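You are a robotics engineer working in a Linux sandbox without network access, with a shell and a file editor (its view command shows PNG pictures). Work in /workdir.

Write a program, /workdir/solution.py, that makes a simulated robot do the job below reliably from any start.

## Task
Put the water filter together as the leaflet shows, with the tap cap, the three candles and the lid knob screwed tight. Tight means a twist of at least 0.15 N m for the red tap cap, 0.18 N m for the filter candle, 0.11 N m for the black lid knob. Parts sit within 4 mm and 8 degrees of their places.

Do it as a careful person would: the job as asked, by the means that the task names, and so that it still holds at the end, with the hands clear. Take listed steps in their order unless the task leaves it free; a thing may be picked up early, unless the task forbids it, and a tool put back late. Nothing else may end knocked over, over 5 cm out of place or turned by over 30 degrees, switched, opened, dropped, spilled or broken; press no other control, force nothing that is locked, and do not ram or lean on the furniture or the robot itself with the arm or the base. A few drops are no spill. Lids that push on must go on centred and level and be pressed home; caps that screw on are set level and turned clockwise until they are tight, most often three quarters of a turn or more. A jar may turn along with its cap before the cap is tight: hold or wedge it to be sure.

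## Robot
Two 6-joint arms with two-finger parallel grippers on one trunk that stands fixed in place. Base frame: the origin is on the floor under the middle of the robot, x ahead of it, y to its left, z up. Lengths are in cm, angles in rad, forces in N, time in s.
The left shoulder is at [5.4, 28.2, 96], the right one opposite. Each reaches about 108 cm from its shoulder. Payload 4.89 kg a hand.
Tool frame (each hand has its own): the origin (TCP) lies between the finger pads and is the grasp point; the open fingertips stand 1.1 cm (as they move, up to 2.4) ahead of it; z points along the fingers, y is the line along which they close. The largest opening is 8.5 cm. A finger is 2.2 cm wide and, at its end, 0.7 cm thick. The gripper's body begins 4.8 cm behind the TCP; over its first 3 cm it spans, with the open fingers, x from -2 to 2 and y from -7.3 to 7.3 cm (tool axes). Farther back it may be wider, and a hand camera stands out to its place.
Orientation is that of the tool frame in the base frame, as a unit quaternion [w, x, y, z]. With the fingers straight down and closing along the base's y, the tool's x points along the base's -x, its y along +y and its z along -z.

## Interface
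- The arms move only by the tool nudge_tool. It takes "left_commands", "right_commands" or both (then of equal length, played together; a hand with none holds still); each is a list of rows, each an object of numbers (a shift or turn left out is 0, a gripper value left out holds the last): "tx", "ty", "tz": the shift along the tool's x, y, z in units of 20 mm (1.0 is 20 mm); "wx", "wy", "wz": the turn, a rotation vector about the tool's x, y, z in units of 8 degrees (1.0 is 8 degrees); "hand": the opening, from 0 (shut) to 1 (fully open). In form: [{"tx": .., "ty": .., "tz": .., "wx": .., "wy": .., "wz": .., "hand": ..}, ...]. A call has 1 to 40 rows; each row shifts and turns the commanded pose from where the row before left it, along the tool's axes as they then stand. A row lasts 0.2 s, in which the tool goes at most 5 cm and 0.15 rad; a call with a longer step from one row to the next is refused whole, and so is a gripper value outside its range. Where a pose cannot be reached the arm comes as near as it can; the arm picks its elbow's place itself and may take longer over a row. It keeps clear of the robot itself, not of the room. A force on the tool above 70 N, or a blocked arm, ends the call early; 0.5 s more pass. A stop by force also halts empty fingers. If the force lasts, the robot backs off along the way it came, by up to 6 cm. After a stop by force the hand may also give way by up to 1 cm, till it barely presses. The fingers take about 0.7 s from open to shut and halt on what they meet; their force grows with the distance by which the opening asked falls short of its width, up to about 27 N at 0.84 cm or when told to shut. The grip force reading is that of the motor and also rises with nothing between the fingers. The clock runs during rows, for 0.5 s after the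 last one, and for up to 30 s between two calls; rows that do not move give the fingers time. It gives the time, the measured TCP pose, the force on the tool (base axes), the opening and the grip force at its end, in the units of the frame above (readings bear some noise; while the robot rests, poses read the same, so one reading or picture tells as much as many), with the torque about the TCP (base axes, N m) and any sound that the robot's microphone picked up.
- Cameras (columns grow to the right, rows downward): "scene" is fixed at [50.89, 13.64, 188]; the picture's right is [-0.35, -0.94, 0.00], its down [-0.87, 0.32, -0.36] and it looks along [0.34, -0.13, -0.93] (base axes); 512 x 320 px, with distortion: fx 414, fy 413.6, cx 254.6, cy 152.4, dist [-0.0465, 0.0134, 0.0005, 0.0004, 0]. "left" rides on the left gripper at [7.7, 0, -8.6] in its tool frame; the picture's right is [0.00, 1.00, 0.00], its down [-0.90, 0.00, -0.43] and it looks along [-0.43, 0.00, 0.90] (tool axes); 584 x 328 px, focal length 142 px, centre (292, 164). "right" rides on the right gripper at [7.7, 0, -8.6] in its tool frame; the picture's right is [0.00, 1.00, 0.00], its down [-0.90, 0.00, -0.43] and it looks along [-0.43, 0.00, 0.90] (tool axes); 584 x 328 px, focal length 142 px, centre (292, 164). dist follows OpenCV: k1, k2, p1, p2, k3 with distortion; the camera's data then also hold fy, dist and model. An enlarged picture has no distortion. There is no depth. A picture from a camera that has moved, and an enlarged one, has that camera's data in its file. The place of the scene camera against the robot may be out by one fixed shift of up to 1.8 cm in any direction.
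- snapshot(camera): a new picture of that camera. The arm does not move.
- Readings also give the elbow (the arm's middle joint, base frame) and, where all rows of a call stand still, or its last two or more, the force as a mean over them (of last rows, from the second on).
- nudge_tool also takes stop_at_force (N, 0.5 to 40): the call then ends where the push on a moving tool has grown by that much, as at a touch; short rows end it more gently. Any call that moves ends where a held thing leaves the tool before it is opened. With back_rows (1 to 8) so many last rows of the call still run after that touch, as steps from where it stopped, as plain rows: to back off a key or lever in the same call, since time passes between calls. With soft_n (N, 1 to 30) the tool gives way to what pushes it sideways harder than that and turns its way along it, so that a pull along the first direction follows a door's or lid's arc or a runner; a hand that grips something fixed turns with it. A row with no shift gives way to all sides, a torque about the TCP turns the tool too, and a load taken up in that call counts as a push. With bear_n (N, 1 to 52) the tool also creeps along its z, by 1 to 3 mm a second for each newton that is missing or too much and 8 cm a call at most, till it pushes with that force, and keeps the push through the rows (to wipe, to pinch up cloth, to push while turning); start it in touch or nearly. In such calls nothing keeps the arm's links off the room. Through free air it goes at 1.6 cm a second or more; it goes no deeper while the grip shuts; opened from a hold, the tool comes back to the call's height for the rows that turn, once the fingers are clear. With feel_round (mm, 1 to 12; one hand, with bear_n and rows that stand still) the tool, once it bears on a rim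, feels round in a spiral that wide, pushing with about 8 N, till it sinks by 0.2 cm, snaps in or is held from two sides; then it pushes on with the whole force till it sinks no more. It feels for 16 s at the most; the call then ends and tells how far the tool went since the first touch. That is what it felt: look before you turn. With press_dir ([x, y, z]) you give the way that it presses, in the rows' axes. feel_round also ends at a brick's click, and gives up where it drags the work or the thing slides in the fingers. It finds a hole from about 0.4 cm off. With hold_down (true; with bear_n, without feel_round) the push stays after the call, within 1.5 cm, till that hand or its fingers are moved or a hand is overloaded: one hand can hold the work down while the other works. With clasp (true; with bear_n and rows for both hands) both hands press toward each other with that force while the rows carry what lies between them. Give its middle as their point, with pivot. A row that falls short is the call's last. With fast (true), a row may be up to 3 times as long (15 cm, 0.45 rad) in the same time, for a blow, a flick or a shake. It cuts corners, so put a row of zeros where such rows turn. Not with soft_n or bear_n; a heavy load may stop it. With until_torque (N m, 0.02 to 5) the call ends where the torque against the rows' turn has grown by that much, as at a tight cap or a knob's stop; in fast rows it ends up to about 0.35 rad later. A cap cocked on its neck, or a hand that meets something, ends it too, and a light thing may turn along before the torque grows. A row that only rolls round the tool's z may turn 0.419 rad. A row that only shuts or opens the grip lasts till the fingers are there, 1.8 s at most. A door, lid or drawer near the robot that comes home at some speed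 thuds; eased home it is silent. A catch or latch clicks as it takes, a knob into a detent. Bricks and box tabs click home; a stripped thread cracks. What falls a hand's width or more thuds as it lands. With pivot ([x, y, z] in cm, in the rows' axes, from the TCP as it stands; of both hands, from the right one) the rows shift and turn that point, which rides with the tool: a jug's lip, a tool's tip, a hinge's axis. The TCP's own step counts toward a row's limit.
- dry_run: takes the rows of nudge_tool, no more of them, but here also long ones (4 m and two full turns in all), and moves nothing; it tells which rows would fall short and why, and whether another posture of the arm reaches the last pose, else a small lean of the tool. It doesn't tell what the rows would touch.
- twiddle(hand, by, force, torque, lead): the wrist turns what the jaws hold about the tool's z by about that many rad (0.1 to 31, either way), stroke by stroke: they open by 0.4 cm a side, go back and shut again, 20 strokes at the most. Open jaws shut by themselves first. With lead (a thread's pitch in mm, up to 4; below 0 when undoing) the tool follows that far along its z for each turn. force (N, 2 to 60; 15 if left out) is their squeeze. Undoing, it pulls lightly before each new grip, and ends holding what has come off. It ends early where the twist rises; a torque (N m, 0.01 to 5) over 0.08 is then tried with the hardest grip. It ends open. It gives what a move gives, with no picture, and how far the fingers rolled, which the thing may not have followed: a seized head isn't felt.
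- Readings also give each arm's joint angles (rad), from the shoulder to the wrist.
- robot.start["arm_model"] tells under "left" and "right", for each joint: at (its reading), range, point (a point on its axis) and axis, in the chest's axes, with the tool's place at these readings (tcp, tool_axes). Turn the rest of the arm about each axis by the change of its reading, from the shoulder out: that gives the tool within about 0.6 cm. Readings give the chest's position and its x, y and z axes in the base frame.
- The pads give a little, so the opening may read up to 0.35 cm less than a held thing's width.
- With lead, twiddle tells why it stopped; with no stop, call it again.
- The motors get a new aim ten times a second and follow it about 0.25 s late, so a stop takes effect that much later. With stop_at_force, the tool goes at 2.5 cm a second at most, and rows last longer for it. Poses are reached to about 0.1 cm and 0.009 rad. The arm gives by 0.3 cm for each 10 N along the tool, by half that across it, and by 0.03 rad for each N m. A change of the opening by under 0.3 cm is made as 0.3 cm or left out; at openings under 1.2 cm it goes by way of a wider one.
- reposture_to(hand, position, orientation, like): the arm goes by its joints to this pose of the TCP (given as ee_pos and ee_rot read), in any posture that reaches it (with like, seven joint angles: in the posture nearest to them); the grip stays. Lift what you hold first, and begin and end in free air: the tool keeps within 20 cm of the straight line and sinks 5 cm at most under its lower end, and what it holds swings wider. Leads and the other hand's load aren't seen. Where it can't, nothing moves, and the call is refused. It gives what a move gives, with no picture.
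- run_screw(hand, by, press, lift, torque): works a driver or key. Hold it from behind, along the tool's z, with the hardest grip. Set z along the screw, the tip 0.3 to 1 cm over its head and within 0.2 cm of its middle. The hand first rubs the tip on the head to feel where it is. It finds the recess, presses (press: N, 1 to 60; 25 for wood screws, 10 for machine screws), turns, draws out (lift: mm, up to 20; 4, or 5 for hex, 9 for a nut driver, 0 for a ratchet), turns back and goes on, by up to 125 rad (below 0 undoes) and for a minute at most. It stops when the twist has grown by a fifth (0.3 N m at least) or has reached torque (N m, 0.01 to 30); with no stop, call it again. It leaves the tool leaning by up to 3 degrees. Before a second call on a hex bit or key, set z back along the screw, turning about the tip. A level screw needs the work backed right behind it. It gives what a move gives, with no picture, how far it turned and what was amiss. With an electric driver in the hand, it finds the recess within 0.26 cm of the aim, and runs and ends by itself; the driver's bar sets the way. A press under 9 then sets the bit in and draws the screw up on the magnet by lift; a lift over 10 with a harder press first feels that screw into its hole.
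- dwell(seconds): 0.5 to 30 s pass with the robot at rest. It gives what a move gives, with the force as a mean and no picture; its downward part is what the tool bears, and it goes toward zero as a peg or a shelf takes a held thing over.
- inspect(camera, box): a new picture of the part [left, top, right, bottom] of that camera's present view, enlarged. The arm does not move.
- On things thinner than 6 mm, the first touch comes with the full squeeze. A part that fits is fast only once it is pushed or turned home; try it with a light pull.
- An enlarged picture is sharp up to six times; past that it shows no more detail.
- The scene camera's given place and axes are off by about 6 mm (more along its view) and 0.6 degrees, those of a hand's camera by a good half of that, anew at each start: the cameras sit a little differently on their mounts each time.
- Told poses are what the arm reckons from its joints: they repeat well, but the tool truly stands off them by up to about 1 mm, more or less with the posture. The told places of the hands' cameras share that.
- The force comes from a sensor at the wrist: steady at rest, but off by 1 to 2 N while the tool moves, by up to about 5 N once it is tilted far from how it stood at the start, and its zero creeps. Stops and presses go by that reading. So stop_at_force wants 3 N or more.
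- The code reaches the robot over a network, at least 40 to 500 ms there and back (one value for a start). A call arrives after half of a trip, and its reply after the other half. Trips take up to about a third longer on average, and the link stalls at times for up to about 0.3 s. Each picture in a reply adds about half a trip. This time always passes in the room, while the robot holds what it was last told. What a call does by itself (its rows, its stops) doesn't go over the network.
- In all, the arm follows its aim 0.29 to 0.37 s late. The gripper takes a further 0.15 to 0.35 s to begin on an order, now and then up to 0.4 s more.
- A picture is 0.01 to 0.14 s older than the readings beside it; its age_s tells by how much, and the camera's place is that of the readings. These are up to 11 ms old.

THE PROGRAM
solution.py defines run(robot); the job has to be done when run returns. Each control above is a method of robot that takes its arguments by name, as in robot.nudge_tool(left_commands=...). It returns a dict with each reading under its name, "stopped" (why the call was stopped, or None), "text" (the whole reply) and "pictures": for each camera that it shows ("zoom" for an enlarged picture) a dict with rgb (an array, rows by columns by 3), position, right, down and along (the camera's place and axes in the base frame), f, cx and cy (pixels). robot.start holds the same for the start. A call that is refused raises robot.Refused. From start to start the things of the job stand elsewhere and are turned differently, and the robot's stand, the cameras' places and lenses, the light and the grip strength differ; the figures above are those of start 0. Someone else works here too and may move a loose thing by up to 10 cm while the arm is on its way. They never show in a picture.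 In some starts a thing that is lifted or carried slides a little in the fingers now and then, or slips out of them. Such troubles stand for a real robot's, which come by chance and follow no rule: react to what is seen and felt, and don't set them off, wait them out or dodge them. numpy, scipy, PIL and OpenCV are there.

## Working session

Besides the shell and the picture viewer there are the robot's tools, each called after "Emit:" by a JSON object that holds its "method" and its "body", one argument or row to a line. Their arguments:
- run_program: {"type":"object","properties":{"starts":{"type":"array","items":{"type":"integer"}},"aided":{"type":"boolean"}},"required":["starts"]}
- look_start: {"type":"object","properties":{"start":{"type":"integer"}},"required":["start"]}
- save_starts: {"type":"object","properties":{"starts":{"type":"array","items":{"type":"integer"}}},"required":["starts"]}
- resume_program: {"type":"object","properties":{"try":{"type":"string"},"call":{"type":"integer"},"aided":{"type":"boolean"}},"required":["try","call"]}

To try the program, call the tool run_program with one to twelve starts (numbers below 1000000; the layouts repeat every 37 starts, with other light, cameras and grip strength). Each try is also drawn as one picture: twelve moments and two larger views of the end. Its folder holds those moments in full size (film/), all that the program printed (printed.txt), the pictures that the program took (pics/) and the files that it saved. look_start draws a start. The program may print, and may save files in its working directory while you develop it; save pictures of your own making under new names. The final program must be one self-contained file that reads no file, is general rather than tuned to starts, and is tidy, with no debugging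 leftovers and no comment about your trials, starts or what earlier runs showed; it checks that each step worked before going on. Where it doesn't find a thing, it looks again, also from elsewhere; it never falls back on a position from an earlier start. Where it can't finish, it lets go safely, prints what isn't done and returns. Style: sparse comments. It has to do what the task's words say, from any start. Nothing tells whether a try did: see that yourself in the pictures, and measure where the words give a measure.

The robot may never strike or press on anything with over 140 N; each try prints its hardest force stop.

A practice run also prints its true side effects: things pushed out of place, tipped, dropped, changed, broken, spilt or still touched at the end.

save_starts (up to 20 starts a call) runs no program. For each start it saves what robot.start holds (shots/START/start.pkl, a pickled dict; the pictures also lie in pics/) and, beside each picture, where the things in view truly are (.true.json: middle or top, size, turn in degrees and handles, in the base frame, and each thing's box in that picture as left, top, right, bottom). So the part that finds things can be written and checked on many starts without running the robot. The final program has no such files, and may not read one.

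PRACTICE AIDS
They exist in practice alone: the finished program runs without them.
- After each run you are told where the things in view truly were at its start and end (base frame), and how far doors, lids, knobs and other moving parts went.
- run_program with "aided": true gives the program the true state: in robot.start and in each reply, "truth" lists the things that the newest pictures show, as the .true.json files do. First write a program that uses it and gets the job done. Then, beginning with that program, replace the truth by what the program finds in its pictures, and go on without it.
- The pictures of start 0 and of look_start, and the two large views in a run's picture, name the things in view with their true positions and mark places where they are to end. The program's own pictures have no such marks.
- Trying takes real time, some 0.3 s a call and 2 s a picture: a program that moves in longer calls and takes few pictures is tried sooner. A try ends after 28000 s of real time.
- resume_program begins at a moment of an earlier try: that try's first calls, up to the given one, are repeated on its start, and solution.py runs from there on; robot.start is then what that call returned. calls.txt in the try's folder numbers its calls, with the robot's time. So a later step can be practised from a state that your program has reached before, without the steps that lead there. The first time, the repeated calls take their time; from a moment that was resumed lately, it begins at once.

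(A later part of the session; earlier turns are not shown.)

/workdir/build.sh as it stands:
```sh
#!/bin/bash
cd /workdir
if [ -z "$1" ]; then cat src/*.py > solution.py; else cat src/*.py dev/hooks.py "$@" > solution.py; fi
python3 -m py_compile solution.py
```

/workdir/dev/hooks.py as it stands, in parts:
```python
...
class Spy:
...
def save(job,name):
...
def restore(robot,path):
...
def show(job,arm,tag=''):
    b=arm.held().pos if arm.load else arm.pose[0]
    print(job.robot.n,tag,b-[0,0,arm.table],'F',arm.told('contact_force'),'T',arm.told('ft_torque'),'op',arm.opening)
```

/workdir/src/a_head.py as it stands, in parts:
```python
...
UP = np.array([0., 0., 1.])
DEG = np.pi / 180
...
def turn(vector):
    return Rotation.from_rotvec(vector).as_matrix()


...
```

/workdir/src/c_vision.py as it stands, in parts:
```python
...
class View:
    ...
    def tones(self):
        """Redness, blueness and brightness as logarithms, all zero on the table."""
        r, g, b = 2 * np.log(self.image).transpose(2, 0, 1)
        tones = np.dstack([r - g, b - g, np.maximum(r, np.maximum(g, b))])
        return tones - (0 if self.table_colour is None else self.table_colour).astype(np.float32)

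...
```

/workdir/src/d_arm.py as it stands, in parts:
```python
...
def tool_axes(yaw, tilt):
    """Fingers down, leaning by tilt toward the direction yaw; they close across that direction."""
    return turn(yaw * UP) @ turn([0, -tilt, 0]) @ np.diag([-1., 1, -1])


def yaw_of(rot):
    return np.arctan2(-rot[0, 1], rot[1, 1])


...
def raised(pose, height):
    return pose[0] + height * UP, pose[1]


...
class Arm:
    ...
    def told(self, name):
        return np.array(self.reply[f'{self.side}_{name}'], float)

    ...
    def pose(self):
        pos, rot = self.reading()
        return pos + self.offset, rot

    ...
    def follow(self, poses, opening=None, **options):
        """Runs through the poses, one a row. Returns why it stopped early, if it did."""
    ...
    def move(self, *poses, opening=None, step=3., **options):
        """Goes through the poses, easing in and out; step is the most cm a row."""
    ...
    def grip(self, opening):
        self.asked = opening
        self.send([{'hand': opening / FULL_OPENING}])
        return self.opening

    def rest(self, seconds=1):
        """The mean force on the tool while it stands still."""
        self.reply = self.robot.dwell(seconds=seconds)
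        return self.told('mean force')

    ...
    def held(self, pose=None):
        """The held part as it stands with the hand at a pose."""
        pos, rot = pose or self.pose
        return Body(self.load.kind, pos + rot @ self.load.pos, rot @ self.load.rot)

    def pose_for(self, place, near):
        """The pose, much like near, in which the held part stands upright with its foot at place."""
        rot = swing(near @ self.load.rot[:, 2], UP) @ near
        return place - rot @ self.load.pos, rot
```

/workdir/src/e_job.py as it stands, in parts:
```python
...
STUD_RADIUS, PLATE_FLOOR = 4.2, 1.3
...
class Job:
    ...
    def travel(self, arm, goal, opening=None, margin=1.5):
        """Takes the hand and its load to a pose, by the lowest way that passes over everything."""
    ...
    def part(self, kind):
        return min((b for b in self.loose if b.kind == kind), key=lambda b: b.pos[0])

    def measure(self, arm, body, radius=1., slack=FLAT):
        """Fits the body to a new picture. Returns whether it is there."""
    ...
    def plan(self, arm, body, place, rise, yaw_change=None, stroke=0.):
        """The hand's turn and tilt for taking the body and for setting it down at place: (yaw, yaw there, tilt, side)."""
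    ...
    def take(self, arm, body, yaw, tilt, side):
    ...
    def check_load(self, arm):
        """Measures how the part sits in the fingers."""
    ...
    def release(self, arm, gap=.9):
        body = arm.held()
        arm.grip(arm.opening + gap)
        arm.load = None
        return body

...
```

```bash
cd /workdir && cat src/e_job.py; cat dev/hooks.py; cat dev/x1.py
```

```text
# ---------------------------------------------------------------- the job

class Grip:
    """How a part is held: the width, the radius at which that lies, and how low the fingertips come."""

    def __init__(self, width, tips, gap=1.8, radius=0., floor=None):
        self.width, self.tips, self.gap, self.radius, self.floor = width, tips, gap, radius, floor

    def pose(self, foot, yaw, tilt, side=0):
        rot = tool_axes(yaw, tilt)
        back = .5 * min(1, tilt / (25 * DEG))
        height = self.tips if self.floor is None else max(self.tips, self.floor + (1.1 - back) * np.sin(tilt))
        point = foot + height * UP + side * self.radius * rot[:, 1]
        return point - rot @ [back, 0, finger_tip(self.width)], rot


GRIPS = {
    'pin': Grip(1.2, 2.1),
    'cap': Grip(3.1, 1.0),
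    'cartridge': Grip(4.5, 4.4),
    'plate': Grip(.5, 1.5, gap=1.2, radius=6.84, floor=1.45),
    'washer': Grip(3.2, -.05, gap=1.2),
    'candle': Grip(3.6, 4.2),
    'ring': Grip(.73, .2, radius=7.53, floor=.15),
    'upper tank': Grip(.3, 7.3, radius=7.35),
    'sieve': Grip(1.6, .5, floor=.48),
    'lid': Grip(2.6, 1.7, floor=1.7),
    'knob': Grip(3.2, .5, floor=.3),
}
SEARCH_ORDER = ('tank', 'plate', 'sieve', 'ring', 'upper tank', 'lid', 'cartridge', 'cap', 'pin', 'candle', 'knob', 'washer')
LEAST_QUALITY = {'tank': .42, 'plate': .7, 'sieve': .5, 'ring': .5, 'upper tank': .3, 'lid': .45, 'cartridge': .5, 'cap': .4,
                 'pin': .3, 'candle': .38, 'knob': .42, 'washer': .42, 'tap': .35, 'stud': .35}
RACK_HEIGHT = 1.3
TAP_RADIUS, TAP_FOOT = 11.92, 4.1
STUD_RADIUS, PLATE_FLOOR = 4.2, 1.3
LOOSE = (.3, .3, .3, .05, .05, 1e-4)


class Job:
    def __init__(self, robot):
        self.robot = robot
        self.left, self.right = Arm(robot, 'left'), Arm(robot, 'right')
        self.active = None
        self.loose, self.built = [], []
        self.wanted = {kind: 3 if kind in ('candle', 'washer') else 1 for kind in SEARCH_ORDER}
        self.tank = self.tap = None
        self.studs = []

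    # ---- the room

    def bodies(self, *without):
        return [b for b in self.built + self.loose if b not in without]

    def clearance(self, pose, points, bodies):
        """The room between the hand and the bodies, at this pose and straight above it."""
        points = points @ pose[1].T + pose[0]
        room = 3.
        for body in bodies:
            near = (span(points - body.pos) < body.shape.radius + 3) & (points[:, 2] < body.top + 3)
            if near.any():
                room = min(room, body.distance(points[near]).min())
        return room

    def travel(self, arm, goal, opening=None, margin=1.5):
        """Takes the hand and its load to a pose, by the lowest way that passes over everything."""
        self.use(arm)
        start = arm.pose
        points = np.vstack([hand_points(arm.opening), hand_points(opening or arm.opening)])[::2]
        if arm.load:
            rims = [heading(a) * r + z * UP for a in np.arange(24) * np.pi / 12 for z in (0, arm.load.shape.height)
                    for r in (arm.load.shape.radius, arm.load.shape.radius / 2)]
            points = np.vstack([points, arm.load.world(np.array(rims))])
        count = int(span(goal[0] - start[0]) / 1.5 + abs(yaw_of(goal[1]) - yaw_of(start[1])) / .12) + 3
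        poses, lifts = blend(start, goal, np.linspace(0, 1, count)), np.zeros(count)
        for i, (pos, rot) in enumerate(poses):
            p = points @ rot.T + pos
            floor = np.full(len(p), arm.table)
            for body in self.bodies():
                floor[span(p - body.middle) < body.shape.radius + margin] = np.maximum(
                    floor[span(p - body.middle) < body.shape.radius + margin], body.top)
            lifts[i] = max(0, (floor + margin - p[:, 2]).max())
        for i in range(count):
            for j in range(i + 2, count):
                lifts[i:j + 1] = np.maximum(lifts[i:j + 1], np.linspace(lifts[i], lifts[j], j + 1 - i))
        path = [raised(pose, lift) for pose, lift in zip(poses, lifts)] + [goal]
        if opening is not None and lifts[0] > .5:
            arm.move(path[0])
        stopped = arm.move(*path, opening=opening, step=2.2 if arm.load else 3.5)
        if stopped:
            raise Trouble(stopped)

    def use(self, arm):
        """Gives one arm the room: the other draws back."""
        other, self.active = self.active, arm
        if other is not None and other is not arm:
            self.park(other)
            self.active = arm

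    def park(self, arm):
        self.active = arm
        self.travel(arm, (np.array([52, .85 * arm.shoulder[1], TABLE + 34]), tool_axes(0, 0)))

    def arm_for(self, body):
        return self.left if body.pos[1] > self.tank.pos[1] + 11 else self.right

    # ---- finding

    def missing(self):
        have = [b.kind for b in self.bodies()]
        return [kind for kind in SEARCH_ORDER for _ in range(self.wanted[kind] - have.count(kind))]

    def survey(self, arm, x, y, yaw=0.):
        """Looks down from high up and adds the missing parts that show."""
        self.travel(arm, (np.array([x, y, TABLE + 38]), tool_axes(yaw, 12 * DEG)), opening=None if arm.load else 0.)
        near, far = arm.picture([142, 0, 442, 168]), arm.picture([188, 75, 396, 192])
        if arm.table_colour is None:
            spots = np.stack(np.meshgrid(np.arange(-8, 20), np.arange(-25, 15) * np.sign(y), 0), -1).reshape(-1, 3)
            spots = spots + [x, y, TABLE]
            arm.table_colour = np.median(near.sample(near.tones, near.project(spots[near.sees(spots)])[None])[0], 0)
            return self.survey(arm, x, y, yaw)
        area = (x - 22, x + 44, y - 38, y + 34)
        for kind in dict.fromkeys(self.missing()):
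            height = arm.table + RACK_HEIGHT * (kind == 'washer')
            found = [(value, body, view) for view in (near, far) for value, body in search(view, kind, height, area, 6)]
            for value, body, view in sorted(found, key=lambda f: -f[0]):
                others = self.bodies()
                apart = all(span(body.pos - b.pos) > body.shape.radius + b.shape.radius - 1 for b in others if b.kind != 'tap')
                if kind in self.missing() and value > LEAST_QUALITY[kind] and apart and quality(view, body, others)[1] > .4:
                    self.loose.append(body)
        return near

    def find_all(self):
        for x, y, yaw in ((72, -24, 0), (74, 24, 0), (82, -40, .5), (84, 38, -.3), (78, -8, -.5), (78, 8, .5)):
            if not self.missing():
                return
            self.survey(self.left if y > 0 else self.right, x, y, yaw)
        if self.missing():
            raise Trouble('cannot find: ' + ', '.join(self.missing()))

    def viewpoint(self, arm, body, distance, swivel=0., tilt=None):
        """A pose from which the camera has the body in the free part of its picture."""
        for lean in ([tilt] if tilt is not None else []) + list(np.arange(0, 46, 5) * DEG):
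            rot = tool_axes(arm.facing(body.pos) + swivel, lean)
            way = rot @ [-np.sin(.2), 0, np.cos(.2)]
            pose = body.middle - distance * way - rot @ CAMERA[0], rot
            pose = raised(pose, max(0, body.top + 6 - pose[0][2]))
            if arm.spare_reach(pose) > 1.5:
                break
        return pose

    def calibrate(self, arm, body):
        """Finds how the camera really sits, from views of one part with the hand turned and tilted."""
        for _ in range(3):
            views = []
            for distance, swivel, tilt in ((24, -1.1, 10), (21, 0, 35), (24, 1.1, 10), (21, 0, 0)):
                self.travel(arm, self.viewpoint(arm, body, distance, swivel, tilt * DEG), opening=FULL_OPENING)
                views.append(arm.look(body, margin=2))
            guess = slide(views[-1], body.copy(), 2)
            mount = calibrate(views, guess, CAMERA)
            if min(quality(view, guess, self.bodies(body))[0] for view in views) > LEAST_QUALITY[body.kind]:
                arm.mount, arm.table, body.pos = mount, guess.pos[2], guess.pos
                return
            body = self.find_again(body)
        raise Trouble(f'cannot calibrate the {arm.side} camera')

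    def find_again(self, body):
        self.loose.remove(body)
        self.find_all()
        return self.part(body.kind)

    def part(self, kind):
        return min((b for b in self.loose if b.kind == kind), key=lambda b: b.pos[0])

    def measure(self, arm, body, radius=1., slack=FLAT):
        """Fits the body to a new picture. Returns whether it is there."""
        view = arm.look(body, margin=radius + .6)
        others = self.bodies(body) + ([arm.held(view.tool)] if arm.load else [])
        guess = fit([view], slide(view, body.copy(), radius, others), others, slack)
        value, share = quality(view, guess, others)
        self.note('measure', view, guess, others, value, share, guess.pos - body.pos)
        if value < LEAST_QUALITY[body.kind] or share < .2:
            return False
        body.pos, body.rot = guess.pos, guess.rot
        return True

    def note(self, *args):
        pass

    def find_tap(self, arm):
        self.travel(arm, self.viewpoint(arm, self.tank, 30, tilt=10 * DEG))
        view = arm.look(self.tank, margin=6)
        fit([view], slide(view, self.tank, 1.5))
        taps = [Body('tap', self.tank.pos + TAP_RADIUS * heading(a) + TAP_FOOT * UP) for a in np.arange(100, 260, 1.5) * DEG]
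        self.tap = max(taps, key=lambda tap: quality(view, tap, [self.tank])[0])
        self.built.append(self.tap)
        self.travel(arm, self.viewpoint(arm, self.tap, 17))
        if not self.measure(arm, self.tap):
            raise Trouble('cannot find the tap')

    def find_studs(self, view, plate):
        def studs(angle):
            return [Body('stud', plate.world(STUD_RADIUS * heading(angle + k * 120 * DEG) + PLATE_FLOOR * UP), plate.rot)
                    for k in range(3)]
        found = max(map(studs, np.arange(0, 120, 2) * DEG), key=lambda three: sum(quality(view, s, [plate])[0] for s in three))
        return [fit([view], stud, [plate], reach=.2) for stud in found]

    # ---- taking

    def plan(self, arm, body, place, rise, yaw_change=None, stroke=0.):
        """The hand's turn and tilt for taking the body and for setting it down at place: (yaw, yaw there, tilt, side)."""
        grip = GRIPS[body.kind]
        others = self.bodies(body)
        opened, shut = hand_points(grip.width + grip.gap), hand_points(grip.width + .9)
        turns = np.arange(-120, 121, 10) * DEG

        def cost(foot, yaw, tilt, side, points, lift):
            pose = grip.pose(foot, yaw, tilt, side)
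            spare = min(arm.spare_reach(pose), arm.spare_reach(raised(pose, lift)))
            if spare < .7:
                return np.inf
            room = self.clearance(pose, points, others)
            world = points @ pose[1].T + pose[0]
            beyond = (world[:, 0] - .3 * (world[:, 2] - TABLE)).max() - max(100, foot[0] + body.shape.radius + 2)
            low = world[points[:, 2] < -4, 2].min() - TABLE
            return (3 * max(0, 1.2 - room) + 30 * max(0, .3 - room) + .3 * max(0, 3 - spare) + max(0, beyond)
                    + 3 * max(0, 2.5 - low) + .3 * (yaw - arm.facing(foot)) ** 2)

        best = (np.inf,)
        for tilt in np.arange(0, 46, 5) * DEG:
            if 3 * tilt > best[0]:
                break
            for side in (-1, 1) if grip.radius else (0,):
                yaws = arm.facing(body.pos) + turns if body.kind != 'washer' else self.rack + np.arange(-10, 11, 5) * DEG
                takes = [cost(body.pos, yaw, tilt, side, opened, 5) for yaw in yaws]
                if yaw_change is not None:
                    for take, yaw in zip(takes, yaws):
                        best = min(best, (take + cost(place, yaw + yaw_change, tilt, side, shut, rise) + 3 * tilt,
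                                          yaw, yaw + yaw_change, tilt, side))
                    continue
                there = arm.facing(place) + turns
                puts = np.array([cost(place, yaw, tilt, side, shut, 0) for yaw in there])
                over = np.array([arm.spare_reach(raised(grip.pose(place, yaw, tilt, side), rise)) < .7 for yaw in there])
                n = int(round(stroke / (10 * DEG)))
                puts = [puts[k - n:k + 1].mean() + puts[k - n:k + 1].max() if k >= n and not over[k] else np.inf
                        for k in range(len(puts))]
                best = min(best, (min(takes) + min(puts) / 2 + 3 * tilt, yaws[np.argmin(takes)], there[np.argmin(puts)], tilt, side))
        if not np.isfinite(best[0]):
            raise Trouble(f'cannot reach the {body.kind}')
        self.note('plan', body.kind, best)
        return best[1:]

    def take(self, arm, body, yaw, tilt, side):
        grip = GRIPS[body.kind]
        rise = body.shape.height - grip.tips + 2.5
        self.travel(arm, raised(grip.pose(body.pos, yaw, tilt, side), rise), opening=grip.width + grip.gap)
        if not self.measure(arm, body, 1.5):
            raise Trouble(f'the {body.kind} is not where it was')
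        pose = grip.pose(body.pos, yaw, tilt, side)
        arm.move(raised(pose, rise - 1))
        if arm.move(pose, step=.5, stop_at_force=4):
            raise Trouble(f'the fingers met something on the way to the {body.kind}')
        if not self.measure(arm, body, .4):
            raise Trouble(f'the {body.kind} is not between the fingers')
        self.note('grasp error', (grip.pose(body.pos, yaw, tilt, side)[0] - arm.pose[0]) @ pose[1], arm.rest())
        width = arm.grip(0)
        self.note('width', width, arm.told('finger_force'), arm.rest())
        if not -.45 < width - grip.width < .25:
            raise Trouble(f'the fingers did not close on the {body.kind}')
        arm.hold(body)
        arm.load.pos[1] = -side * grip.radius
        self.loose.remove(body)
        arm.move(raised(pose, 1.5), step=.6)
        self.note('lifted', arm.rest(), arm.opening)
        self.check_load(arm)

    def check_load(self, arm):
        """Measures how the part sits in the fingers."""
        view = arm.look(arm.held(), margin=1.2)
        body, axes = arm.held(view.tool), view.tool[1]
        others = self.bodies()
        big = body.shape.radius > 5
        slide(view, body, .6, others, axes.T[[0, 2]])
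        fit([view], body, others, (.4, .3 if big else .03, .4, .1 if big else .01, .1, 1e-4), axes, reach=.6 if big else .3)
        value, share = quality(view, body, others)
        before = arm.load
        arm.hold(body, view.tool)
        self.note('load', view, body, others, value, share, arm.load.pos - before.pos, turn_of(swing(before.rot[:, 2], arm.load.rot[:, 2])) / DEG)

    def release(self, arm, gap=.9):
        body = arm.held()
        arm.grip(arm.opening + gap)
        arm.load = None
        return body

    def prepare(self):
        self.park(self.left)
        self.find_all()
        self.calibrate(self.left, self.part('plate'))
        self.calibrate(self.right, self.part('sieve'))
        self.tank = self.part('tank')
        self.loose.remove(self.tank)
        self.built.append(self.tank)
        washers = sorted((b.pos for b in self.loose if b.kind == 'washer'), key=lambda p: p[0])
        self.rack = bearing(washers[-1] - washers[0])
        self.find_tap(self.right)


import pickle, os, time
np.set_printoptions(precision=2, suppress=True, linewidth=200)
class Spy:
    def __init__(s, robot): s._r=robot; s.n=0; s.start=robot.start; s.Refused=robot.Refused; s.truth=robot.start.get('truth'); s.t=0
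    def __getattr__(s, name):
        f=getattr(s._r,name)
        def g(**kw):
            r=f(**kw); s.n+=1; s.t=r.get('clock',s.t)
            if r.get('truth'): s.truth=r['truth']
            extra=[l for l in r['text'].split('\n') if not l.startswith(('left','right','chest','clock','taken','truth')) and 'times;' not in l and 'as much as was asked' not in l]
            if extra: print('   [%d %s]'%(s.n,name),' | '.join(extra)[:330])
            return r
        return g
def _note(self,what,*a):
    n=self.robot.n
    if a and isinstance(a[0],View):
        v,b,others=a[:3]; im=(255*(v.rgb[...,::-1]/255.)**.8).astype('u1').copy()
        for p in Outline(v,b,others).pixels: cv2.circle(im,(int(p[0]*16),int(p[1]*16)),12,(255,0,255),-1,cv2.LINE_AA,4)
        cv2.imwrite('v%03d_%s_%s.jpg'%(n,what,b.kind.replace(' ','')),im)
        pickle.dump((dict(rgb=v.rgb,f=v.f,cx=v.centre[0]+.5,cy=v.centre[1]+.5),v.tool,v.opening,((v.eye-v.tool[0])@v.tool[1],v.tool[1].T@v.axes),v.table_colour,[(o.kind,o.pos,o.rot) for o in [b]+list(others)]),open('v%03d.pkl'%n,'wb'))
        a=(b.kind,b.pos,'lean %.1f'%(b.lean/DEG))+a[3:]
    def f(x): return '%.2f'%x if isinstance(x,float) else '('+' '.join(map(f,x))+')' if isinstance(x,tuple) else str(x)
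    print(n,what,*map(f,a))
Job.note=_note
def save(job,name):
    def pack(o):
        if isinstance(o,Body):
            if not hasattr(o,'uid'): o.uid=np.random.randint(1<<30)
            return {'#':o.uid,**{k:pack(v) for k,v in o.__dict__.items() if k not in('shape','uid')}}
        if isinstance(o,Arm): return {'@':o.side}
        if isinstance(o,list): return [pack(x) for x in o]
        if isinstance(o,dict): return {k:pack(x) for k,x in o.items()}
        return o
    d={k:pack(v) for k,v in job.__dict__.items() if k not in('robot','left','right')}
    arms={a.side:{k:pack(v) for k,v in a.__dict__.items() if k not in('robot','reply')} for a in (job.left,job.right)}
    pickle.dump((d,arms,job.robot.n),open('state_%s.pkl'%name,'wb')); print('== state',name,'call',job.robot.n,'t',job.robot.t)
def restore(robot,path):
    d,arms,n=pickle.load(open(path,'rb')); job=Job.__new__(Job); job.robot=robot; robot.n=n; B={}
    job.left,job.right=Arm.__new__(Arm),Arm.__new__(Arm)
    def un(o):
        if isinstance(o,dict) and '#' in o:
            if o['#'] not in B:
                B[o['#']]=b=Body(o['kind'],o['pos'],o['rot']); b.__dict__.update({k:un(v) for k,v in o.items() if k!='#'})
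            return B[o['#']]
        if isinstance(o,dict) and '@' in o: return getattr(job,o['@'])
        if isinstance(o,list): return [un(x) for x in o]
        if isinstance(o,dict): return {k:un(x) for k,x in o.items()}
        return o
    job.__dict__.update({k:un(v) for k,v in d.items()})
    r=robot.dwell(seconds=.5)
    for s,a in arms.items(): arm=getattr(job,s); arm.__dict__.update({k:un(v) for k,v in a.items()}); arm.robot=robot; arm.reply=r
    return job
def show(job,arm,tag=''):
    b=arm.held().pos if arm.load else arm.pose[0]
    print(job.robot.n,tag,b-[0,0,arm.table],'F',arm.told('contact_force'),'T',arm.told('ft_torque'),'op',arm.opening)
def run(robot):
    robot=Spy(robot); job=Job(robot); job.prepare()
    for a in (job.left,job.right): print(a.side,a.mount[0]-CAMERA[0],turn_of(a.mount[1]@CAMERA[1].T)*100,a.table,a.table_colour,a.wrist,a.length)
    for b in job.bodies(): print(b.kind,b.pos)
    save(job,'prep')
    arm=job.right; pin=job.part('pin'); place=job.tap.pos+.5*UP
    yaw,yaw2,tilt,side=job.plan(arm,pin,place+.5*UP,4)
    job.take(arm,pin,yaw,tilt,side)
    near=tool_axes(yaw2,tilt)
    job.travel(arm,arm.pose_for(job.tap.pos+(2.9+1.8)*UP,near))
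    job.check_load(arm); job.measure(arm,job.tap,.5)
    arm.move(arm.pose_for(job.tap.pos+(2.9+.5)*UP,near)); show(job,arm,'over')
    s=arm.move(arm.pose_for(job.tap.pos+.3*UP,near),step=.25,stop_at_force=4); show(job,arm,s)
    b=job.release(arm); job.travel(arm,raised(arm.pose,4))
    job.measure(arm,b,.1,(.3,.3,2,1e-4,1e-4,1e-4)); job.measure(arm,job.tap,.5)
    arm.grip(0); arm.move((np.r_[job.tap.pos[:2],arm.pose[0][2]],tool_axes(yaw2,0)))
    arm.move(raised(arm.pose,-6),step=.25,stop_at_force=4); show(job,arm,'touch')
    arm.follow([arm.pose]*10,bear_n=20); show(job,arm,'press')
    arm.move(raised(arm.pose,4))
    save(job,'pin')
```

```bash
cd /workdir && python3 - <<'E'
import re
p='src/c_vision.py'; s=open(p).read()
s=s.replace("return tones - (0 if self.table_colour is None else self.table_colour).astype(np.float32)","return tones if self.table_colour is None else tones - np.float32(self.table_colour)")
open(p,'w').write(s)
p='src/e_job.py'; s=open(p).read()
s=s.replace("STUD_RADIUS, PLATE_FLOOR = 4.2, 1.3","STUD_RADIUS, PLATE_FLOOR = 4.0, 1.3")
open(p,'w').write(s)
E
./build.sh dev/x1.py; cat last.sh
```

```text
#!/bin/bash
cd /workdir; d=$(ls -d runs/* | tail -1); echo $d; tail -${1:-200} $d/printed.txt | cut -c1-260
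```

Emit:
{"method": "run_program", "body": {
  "starts": [0]
}}

```text
start 0: the program ran to its end; ended at 138 s after 62 calls; force stops 0; side effects: none; picture: runs/010_start0/film.png
truly, at the start (base frame, cm): steel lower tank middle [85.5, -2.3, 80.2], turned -93.0 degrees; orange valve pin middle [68.8, -12.5, 75.7], turned -77.0 degrees; mineral cartridge middle [70.5, -31.2, 77.4], turned -113.0 degrees; candle plate middle [93.1, 17.5, 75.6], turned -85.0 degrees; black washer middle [105.7, 37.7, 75.5], turned -69.0 degrees; black washer middle [99.6, 35.4, 75.5], turned -69.0 degrees; black washer middle [93.5, 33.1, 75.5], turned -69.0 degrees; yellow sealing ring middle [73.3, 41.2, 74.4], turned -98.0 degrees; clear upper tank middle [75.5, -43.8, 79.0], turned -91.0 degrees; blue sieve middle [95.6, -20.2, 74.9], turned -90.0 degrees; steel lid middle [70.0, 17.1, 76.1], turned -87.0 degrees; red tap cap middle [66.9, -21.1, 75.5], turned -102.0 degrees; filter candle middle [73.8, -15.4, 77.6], turned -83.0 degrees; filter candle middle [82.9, -22.4, 77.6], turned -122.0 degrees; filter candle middle [75.5, -23.9, 77.6], turned -96.0 degrees; black lid knob middle [80.1, -32.7, 75.2], turned -90.0 degrees
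truly, at the end (base frame, cm): steel lower tank middle [85.5, -2.3, 80.2], turned -93.0 degrees; orange valve pin middle [76.1, -1.8, 80.3], turned -57.0 degrees; mineral cartridge middle [70.5, -31.2, 77.4], turned -113.0 degrees; candle plate middle [93.1, 17.5, 75.6], turned -85.0 degrees; black washer middle [105.7, 37.7, 75.5], turned -69.0 degrees; black washer middle [99.6, 35.4, 75.5], turned -69.0 degrees; black washer middle [93.5, 33.1, 75.5], turned -69.0 degrees; yellow sealing ring middle [73.3, 41.2, 74.4], turned -98.0 degrees; clear upper tank middle [75.5, -43.8, 79.0], turned -91.0 degrees; blue sieve middle [95.6, -20.2, 74.9], turned -90.0 degrees; steel lid middle [70.0, 17.1, 76.1], turned -87.0 degrees; red tap cap middle [66.9, -21.1, 75.5], turned -102.0 degrees; filter candle middle [73.8, -15.4, 77.6], turned -83.0 degrees; filter candle middle [82.9, -22.4, 77.6], turned -122.0 degrees; filter candle middle [75.5, -23.9, 77.6], turned -96.0 degrees; black lid knob middle [80.1, -32.7, 75.2], turned -90.0 degrees
36 measure tap [76.07 -1.73 78.1 ] lean 0.0 0.82 1.00 [ 0.02  0.03 -0.  ]
left [-0.26 -0.12  0.16] [ 0.22 -0.31 -0.23] 73.91823247116376 [-0.05 -0.29  4.67] (np.float64(24.201856), np.float64(9.998605638607021)) 81.69832695423668
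right [-0.11 -0.45  0.  ] [0.05 0.38 0.12] 74.08559638139197 [-0.05 -0.27  4.6 ] (np.float64(24.202737999999997), np.float64(9.999508596650188)) 81.69704797415932
tank [87.96 -2.49 74.  ]
tap [76.07 -1.73 78.1 ]
sieve [ 95.61 -20.26  74.09]
upper tank [ 75.46 -43.4   74.  ]
cartridge [ 70.46 -30.79  74.  ]
cap [ 66.98 -20.67  74.  ]
pin [ 68.9  -12.08  74.  ]
candle [ 83.03 -22.09  74.  ]
candle [ 73.87 -15.06  74.  ]
candle [ 75.52 -23.54  74.  ]
knob [ 80.16 -32.45  74.  ]
plate [92.89 17.48 73.92]
ring [72.74 41.49 74.  ]
lid [69.43 17.31 74.  ]
washer [92.81 33.31 75.3 ]
washer [98.96 35.66 75.3 ]
washer [105.    37.99  75.3 ]
== state prep call 36 t 89.0
36 plan pin (4.62 0.08 0.35 0.09 0)
39 measure pin [ 68.88 -12.46  74.  ] lean 0.0 0.76 1.00 [-0.01 -0.38 -0.  ]
42 measure pin [ 68.88 -12.45  74.  ] lean 0.0 0.72 1.00 [-0.01  0.02 -0.  ]
43 grasp error [0.01 0.05 0.01] [0.07 0.84 0.47]
45 width 1.20 26.8 [0.01 0.81 0.55]
47 lifted [-0.11  0.45 -0.68] 1.20
48 load pin [ 68.95 -12.41  75.39] lean 0.4 0.58 0.58 [-0.06  0.02  0.05] [-0.03  0.43  0.  ]
50 load pin [76.12 -1.69 82.75] lean 0.3 0.61 0.55 [-0.01  0.01  0.02] [-0.04  0.05  0.  ]
51 measure tap [76.05 -1.79 78.1 ] lean 0.0 0.77 0.94 [-0.03 -0.06 -0.  ]
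52 over [76.05 -1.77  7.39] F [-0.3  1.   0.2] T [-0.14 -0.04 -0.01] op 1.16
53 stopped in row 13 (right hand): the force on the tool changed by as much as was asked; the commanded pose now lies on the row's line, as far along as the tool got [76.13 -1.76  4.61] F [-0.2  0.5  0.4] T [-0.09 -0.01  0.  ] op 1.16
56 measure pin [76.08 -1.79 78.64] lean 0.2 0.72 0.70 [-0.05 -0.03 -0.06]
57 measure tap [76.04 -1.8  78.1 ] lean 0.0 0.49 1.00 [-0.01 -0.01 -0.  ]
60 touch [76.01 -1.77 10.31] F [-0.2  1.2  0.7] T [-0.2  -0.01  0.01] op 0.0
61 press [76.08 -1.72 10.28] F [-2.9 -0.1 19.8] T [-0.28  0.15 -0.01] op 0.0
== state pin call 62 t 138.2
```

View /workdir/start0/pics/000_scene.png

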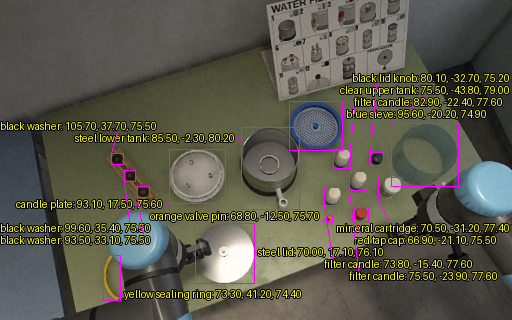

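View /workdir/runs/010_start0/film.png

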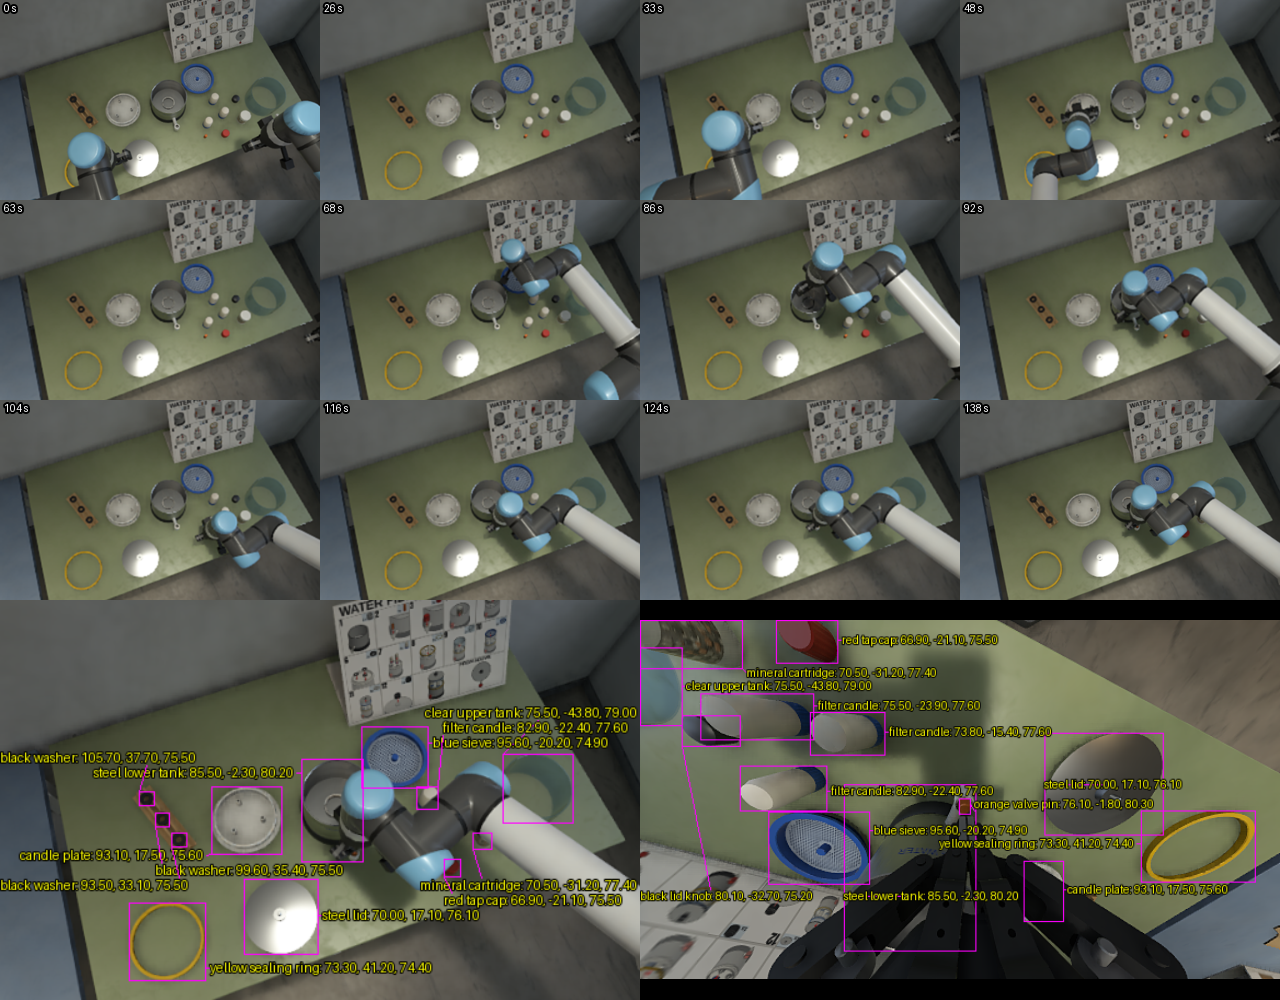

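```bash
cd /workdir && ls runs/010_start0 runs/010_start0/film; cat tmp/mont.py; python3 tmp/mont.py tmp/m.png 3 1 runs/010_start0/v0*.jpg; cat shots/0/pics/*scene.true.json | head -c 1500
```

```text
runs/010_start0:
calls.txt
film
film.png
pics
printed.txt
solution.py
state_pin.pkl
state_prep.pkl
v036.pkl
v036_measure_tap.jpg
v039.pkl
v039_measure_pin.jpg
v042.pkl
v042_measure_pin.jpg
v048.pkl
v048_load_pin.jpg
v050.pkl
v050_load_pin.jpg
v051.pkl
v051_measure_tap.jpg
v056.pkl
v056_measure_pin.jpg
v057.pkl
v057_measure_tap.jpg

runs/010_start0/film:
00_0s.png
01_26s.png
02_33s.png
03_48s.png
04_63s.png
05_68s.png
06_86s.png
07_92s.png
08_104s.png
09_116s.png
10_124s.png
11_138s.png
import cv2, numpy as np, sys
def mont(files, cols, out, scale=1, labels=None):
    ims=[cv2.imread(f) if isinstance(f,str) else f for f in files]
    h=max(i.shape[0] for i in ims); w=max(i.shape[1] for i in ims)
    rows=(len(ims)+cols-1)//cols
    M=np.zeros((rows*h,cols*w,3),np.uint8)
    for k,i in enumerate(ims):
        i=i.copy()
        if labels: cv2.putText(i,str(labels[k]),(4,16),0,0.55,(0,255,255),1)
        M[k//cols*h:k//cols*h+i.shape[0],k%cols*w:k%cols*w+i.shape[1]]=i
    if scale!=1: M=cv2.resize(M,None,fx=scale,fy=scale,interpolation=cv2.INTER_AREA if scale<1 else cv2.INTER_CUBIC)
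    cv2.imwrite(out,M)
if __name__=='__main__':
    mont(sys.argv[4:],int(sys.argv[2]),sys.argv[1],float(sys.argv[3]),labels=[f.split('/')[-1] for f in sys.argv[4:]])
{"time_s": 0.0, "things": [{"name": "steel lower tank", "centre": [85.5, -2.3, 80.2], "size": [16.0, 21.0, 12.5], "yaw": -93.0, "tilt": 0, "foot_top_z": [74.0, 86.5], "box": [241, 127, 299, 209]}, {"name": "orange valve pin", "centre": [68.8, -12.5, 75.7], "size": [1.2, 1.2, 3.4], "yaw": -77.0, "tilt": 0, "foot_top_z": [74.0, 77.4], "box": [326, 215, 332, 222]}, {"name": "mineral cartridge", "centre": [70.5, -31.2, 77.4], "size": [4.5, 4.5, 6.8], "yaw": -113.0, "tilt": 0, "foot_top_z": [74.0, 80.7], "box": [378, 177, 401, 199]}, {"name": "candle plate", "centre": [93.1, 17.5, 75.6], "size": [15.8, 15.8, 3.3], "yaw": -85.0, "tilt": 0, "foot_top_z": [74.0, 77.3], "box": [169, 149, 225, 203]}, {"name": "black washer", "centre": [105.7, 37.7, 75.5], "size": [3.2, 3.0, 0.5], "yaw": -69.0, "tilt": 0, "foot_top_z": [75.3, 75.8], "box": [111, 153, 123, 164]}, {"name": "black washer", "centre": [99.6, 35.4, 75.5], "size": [3.2, 3.0, 0.5], "yaw": -69.0, "tilt": 0, "foot_top_z": [75.3, 75.8], "box": [124, 170, 135, 181]}, {"name": "black washer", "centre": [93.5, 33.1, 75.5], "size": [3.2, 3.0, 0.5], "yaw": -69.0, "tilt": 0, "foot_top_z": [75.3, 75.8], "box": [137, 186, 149, 197]}, {"name": "yellow sealing ring", "centre": [73.3, 41.2, 74.4], "size": [15.8, 15.8, 0.9], "yaw": -98.0, "tilt": 0, "foot_top_z": [74.0, 74.9], "box": [103, 255, 120, 300]}, {"name": "clear upper tank", "centre": [75.5, -43.8, 79.0], "size": [15.0, 15.0, 10.0], "yaw": -91.0, "tilt": 0, "foot_top_z": [74.0, 84.0
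```

View /workdir/tmp/m.png

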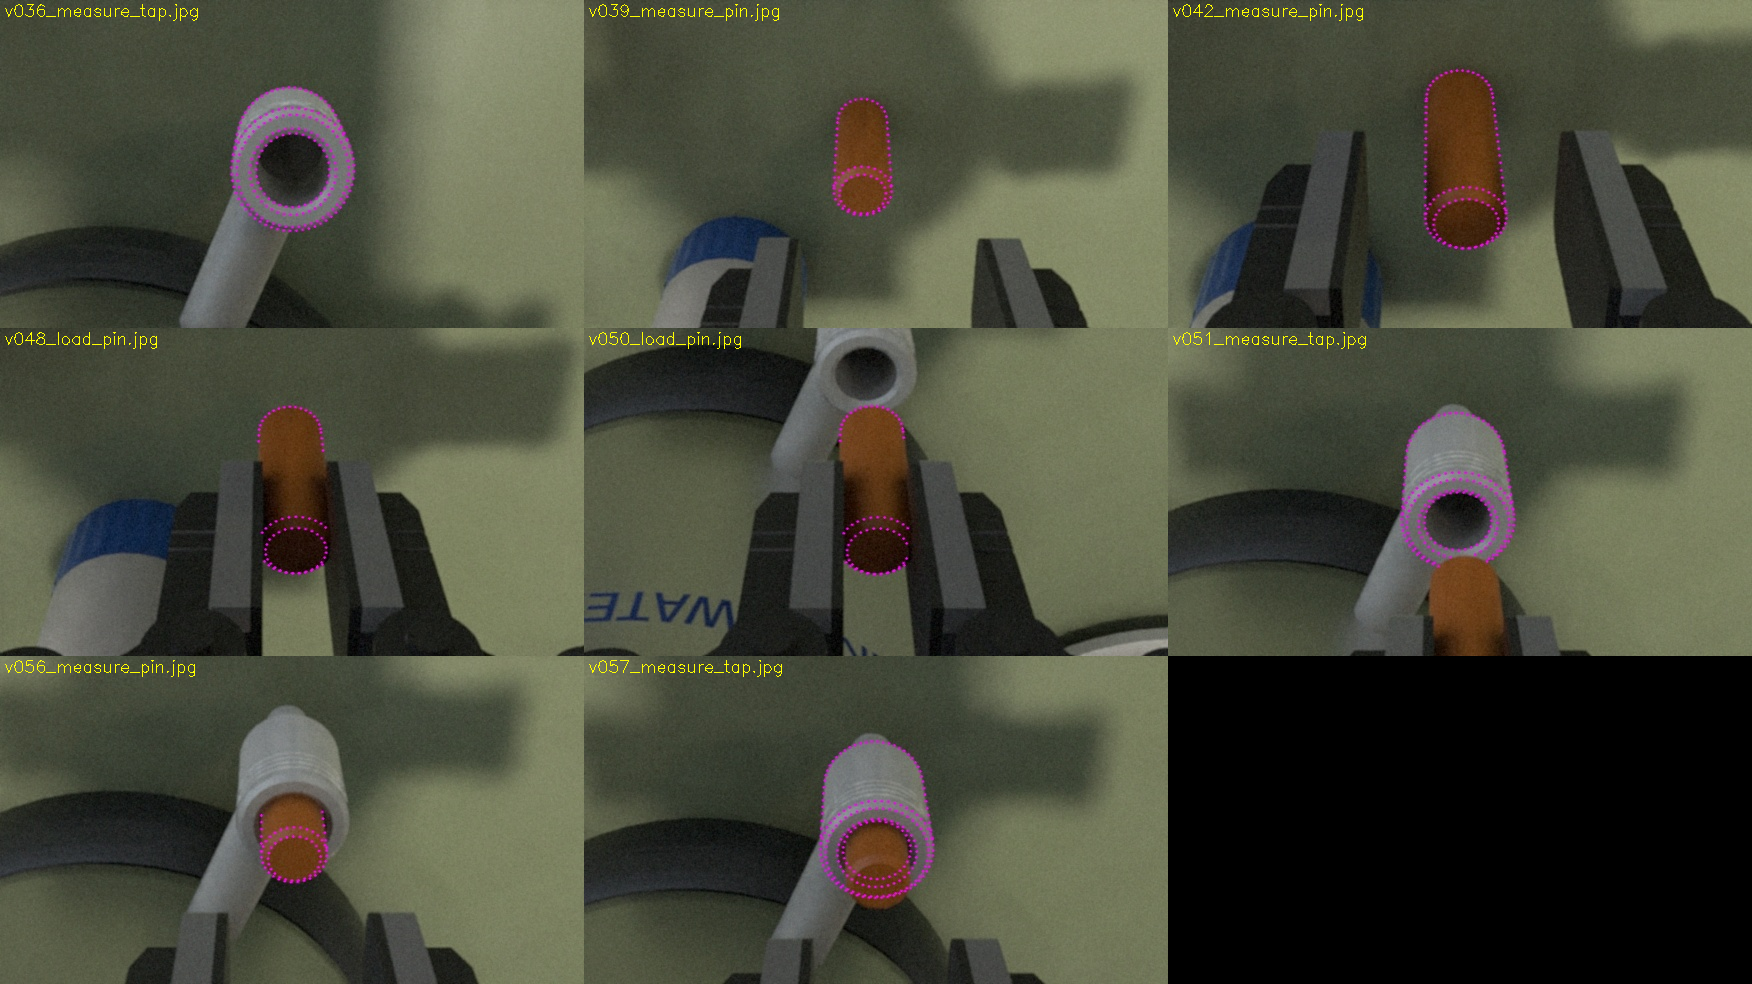

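```bash
cd /workdir && cat > dev/x2.py <<'E'
def about(pose, point, angle):
    r=turn(angle*UP); return point+r@(pose[0]-point), r@pose[1]
def run(robot):
    robot=Spy(robot); job=restore(robot,'/workdir/runs/010_start0/state_pin.pkl')
    arm=job.right; cap=job.part('cap'); tap=job.tap
    yaw,yaw2,tilt,side=job.plan(arm,cap,tap.pos+1.8*UP,5,stroke=90*DEG)
    job.take(arm,cap,yaw,tilt,side)
    near=tool_axes(yaw2,tilt)
    job.travel(arm,arm.pose_for(tap.pos+(3.9+2.5)*UP,near))
    job.check_load(arm); job.measure(arm,job.tap,.3)
    arm.move(arm.pose_for(tap.pos+(3.9+.5)*UP,near)); show(job,arm,'over')
    s=arm.move(arm.pose_for(tap.pos+.3*UP,near),step=.25,stop_at_force=4); show(job,arm,s)
    save(job,'captouch')
    for k in range(8):
        for j in range(3):
            p=arm.aim[0]+arm.offset,arm.aim[1]; c=arm.held(p).pos
            s=arm.follow([about(p,c,-a*DEG) for a in np.arange(1,7)*5],bear_n=5,press_dir=list(map(float,p[1].T@-UP)),until_torque=.2)
            show(job,arm,'%d %.0f %s'%(k,yaw_of(arm.pose[1])/DEG,s))
            if s: break
        if s: break
        arm.grip(4.0); p=arm.pose; c=arm.held(p).pos
        arm.move(*[about(p,c,a*DEG) for a in (30,60,90)]); arm.grip(0); show(job,arm,'regrip')
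    print(arm.rest(),arm.told('ft_torque'))
    b=job.release(arm); job.travel(arm,raised(arm.pose,4))
    job.measure(arm,b,.1,(.3,.3,2,1e-4,1e-4,1e-4))
    job.built.append(b)
    save(job,'cap')
E
./build.sh dev/x2.py; tail -3 runs/010_start0/calls.txt
```

```text
60 133.0 s nudge_tool
61 136.1 s nudge_tool
62 138.2 s nudge_tool
```

Emit:
{"method": "resume_program", "body": {
  "try": "010_start0",
  "call": 62
}}

```text
start 0: the program ran to its end; ended at 294 s after 69 calls; force stops 0; side effects: none; picture: runs/011_start0/film.png
truly, at the start (base frame, cm): steel lower tank middle [85.5, -2.3, 80.2], turned -93.0 degrees; orange valve pin middle [68.8, -12.5, 75.7], turned -77.0 degrees; mineral cartridge middle [70.5, -31.2, 77.4], turned -113.0 degrees; candle plate middle [93.1, 17.5, 75.6], turned -85.0 degrees; black washer middle [105.7, 37.7, 75.5], turned -69.0 degrees; black washer middle [99.6, 35.4, 75.5], turned -69.0 degrees; black washer middle [93.5, 33.1, 75.5], turned -69.0 degrees; yellow sealing ring middle [73.3, 41.2, 74.4], turned -98.0 degrees; clear upper tank middle [75.5, -43.8, 79.0], turned -91.0 degrees; blue sieve middle [95.6, -20.2, 74.9], turned -90.0 degrees; steel lid middle [70.0, 17.1, 76.1], turned -87.0 degrees; red tap cap middle [66.9, -21.1, 75.5], turned -102.0 degrees; filter candle middle [73.8, -15.4, 77.6], turned -83.0 degrees; filter candle middle [82.9, -22.4, 77.6], turned -122.0 degrees; filter candle middle [75.5, -23.9, 77.6], turned -96.0 degrees; black lid knob middle [80.1, -32.7, 75.2], turned -90.0 degrees
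truly, at the end (base frame, cm): steel lower tank middle [85.5, -2.3, 80.2], turned -93.0 degrees; orange valve pin middle [76.1, -1.9, 80.3], turned -57.0 degrees; mineral cartridge middle [70.5, -31.2, 77.4], turned -113.0 degrees; candle plate middle [93.1, 17.5, 75.6], turned -85.0 degrees; black washer middle [105.7, 37.7, 75.5], turned -69.0 degrees; black washer middle [99.6, 35.4, 75.5], turned -69.0 degrees; black washer middle [93.5, 33.1, 75.5], turned -69.0 degrees; yellow sealing ring middle [73.3, 41.2, 74.4], turned -98.0 degrees; clear upper tank middle [75.5, -43.8, 79.0], turned -91.0 degrees; blue sieve middle [95.6, -20.2, 74.9], turned -90.0 degrees; steel lid middle [70.0, 17.1, 76.1], turned -87.0 degrees; red tap cap middle [76.1, -1.9, 81.4], turned -69.0 degrees; filter candle middle [73.8, -15.4, 77.6], turned -83.0 degrees; filter candle middle [82.9, -22.4, 77.6], turned -122.0 degrees; filter candle middle [75.5, -23.9, 77.6], turned -96.0 degrees; black lid knob middle [80.1, -32.7, 75.2], turned -90.0 degrees
06  0.23 -0.03] op 3.0
85 regrip [76.13 -1.69  5.97] F [0.3 0.8 0.7] T [0.02 0.09 0.02] op 3.08
86 1 11 None [76.19 -1.77  5.94] F [ 1.6 -1.6  3.5] T [0.13 0.11 0.07] op 3.08
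87 1 -20 None [76.17 -1.85  5.95] F [ 0.1 -3.4  4.1] T [0.01 0.12 0.  ] op 3.08
88 1 -50 None [76.17 -1.94  5.94] F [-2.8 -5.9  5.9] T [ 0.05  0.11 -0.01] op 3.08
91 regrip [76.08 -1.66  5.63] F [-1.2  2.3 -0.2] T [-0.02  0.03  0.02] op 2.96
92 2 10 None [76.15 -1.75  5.63] F [-0.9 -0.6  4. ] T [0.02 0.13 0.04] op 2.96
93 2 -20 None [76.16 -1.81  5.6 ] F [-1.8 -3.2  4.4] T [-0.06  0.21  0.01] op 2.96
94 2 -50 None [76.16 -1.89  5.56] F [-6.7 -6.3  6.3] T [0.1  0.03 0.  ] op 2.96
97 regrip [76.14 -1.65  5.27] F [-1.2  2.8 -0.3] T [ 0.02 -0.03  0.  ] op 3.08
98 3 10 None [76.18 -1.72  5.25] F [-1.  -1.3  5.9] T [0.   0.21 0.02] op 3.08
99 3 -20 None [76.21 -1.82  5.22] F [-3.  -4.1  5. ] T [0.06 0.17 0.  ] op 3.08
100 3 -50 None [76.16 -1.88  5.21] F [-4.7 -4.   5.5] T [0.08 0.   0.  ] op 3.08
103 regrip [76.11 -1.66  4.97] F [-1.9  1.9  0.6] T [0.04 0.03 0.01] op 2.96
104 4 11 None [76.17 -1.73  4.97] F [-3.6 -0.8  4.5] T [0.04 0.12 0.03] op 2.96
105 4 -20 None [76.18 -1.82  4.93] F [-1.4 -0.9  7.1] T [-0.01  0.18 -0.02] op 2.96
106 4 -50 None [76.15 -1.89  4.92] F [-2.8 -3.3  6.1] T [-0.1   0.19 -0.03] op 2.96
109 regrip [76.16 -1.61  4.66] F [-1.3  3.2 -0.2] T [ 0.03 -0.02  0.01] op 3.08
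110 5 10 None [76.23 -1.7   4.64] F [-0.2 -2.2  6.6] T [0.15 0.14 0.09] op 3.08
111 5 -20 None [76.24 -1.84  4.63] F [-1.1 -1.   4.9] T [0.02 0.1  0.01] op 3.08
112 5 -50 None [76.19 -1.94  4.62] F [-4.  -4.1  5.2] T [-0.15  0.09  0.  ] op 3.08
115 regrip [76.18 -1.67  4.43] F [-3.7  2.5 -0.3] T [ 0.06 -0.05 -0.01] op 2.96
116 6 10 None [76.25 -1.73  4.4 ] F [-2.7 -2.2  5.3] T [0.19 0.01 0.09] op 2.96
117 6 -20 None [76.26 -1.85  4.41] F [-5.2 -3.8  5.8] T [0.09 0.05 0.  ] op 2.96
118 6 -50 None [76.21 -1.96  4.39] F [-7.6 -6.1  6.3] T [-0.14  0.15 -0.03] op 2.96
121 regrip [76.23 -1.67  4.18] F [-4.5  2.9 -0.2] T [-0.01 -0.11 -0.03] op 3.08
122 7 10 None [76.3  -1.79  4.15] F [-3.2 -1.6  6.8] T [0.03 0.08 0.02] op 3.08
123 7 -20 None [76.33 -1.93  4.12] F [-2.4 -4.9  4.5] T [0.05 0.   0.02] op 3.08
124 7 -50 None [76.26 -2.    4.1 ] F [-5.2 -6.8  5. ] T [ 0.09  0.12 -0.01] op 3.08
127 regrip [76.22 -1.7   3.86] F [-3.7  2.1 -0.3] T [ 0.11 -0.03  0.  ] op 2.96
[-3.44  1.98 -0.37] [0.08 0.02 0.  ]
131 measure cap [76.26 -1.75 78.09] lean 1.1 0.14 1.00 [ 0.04 -0.04  0.14]
== state cap call 131 t 293.6
```

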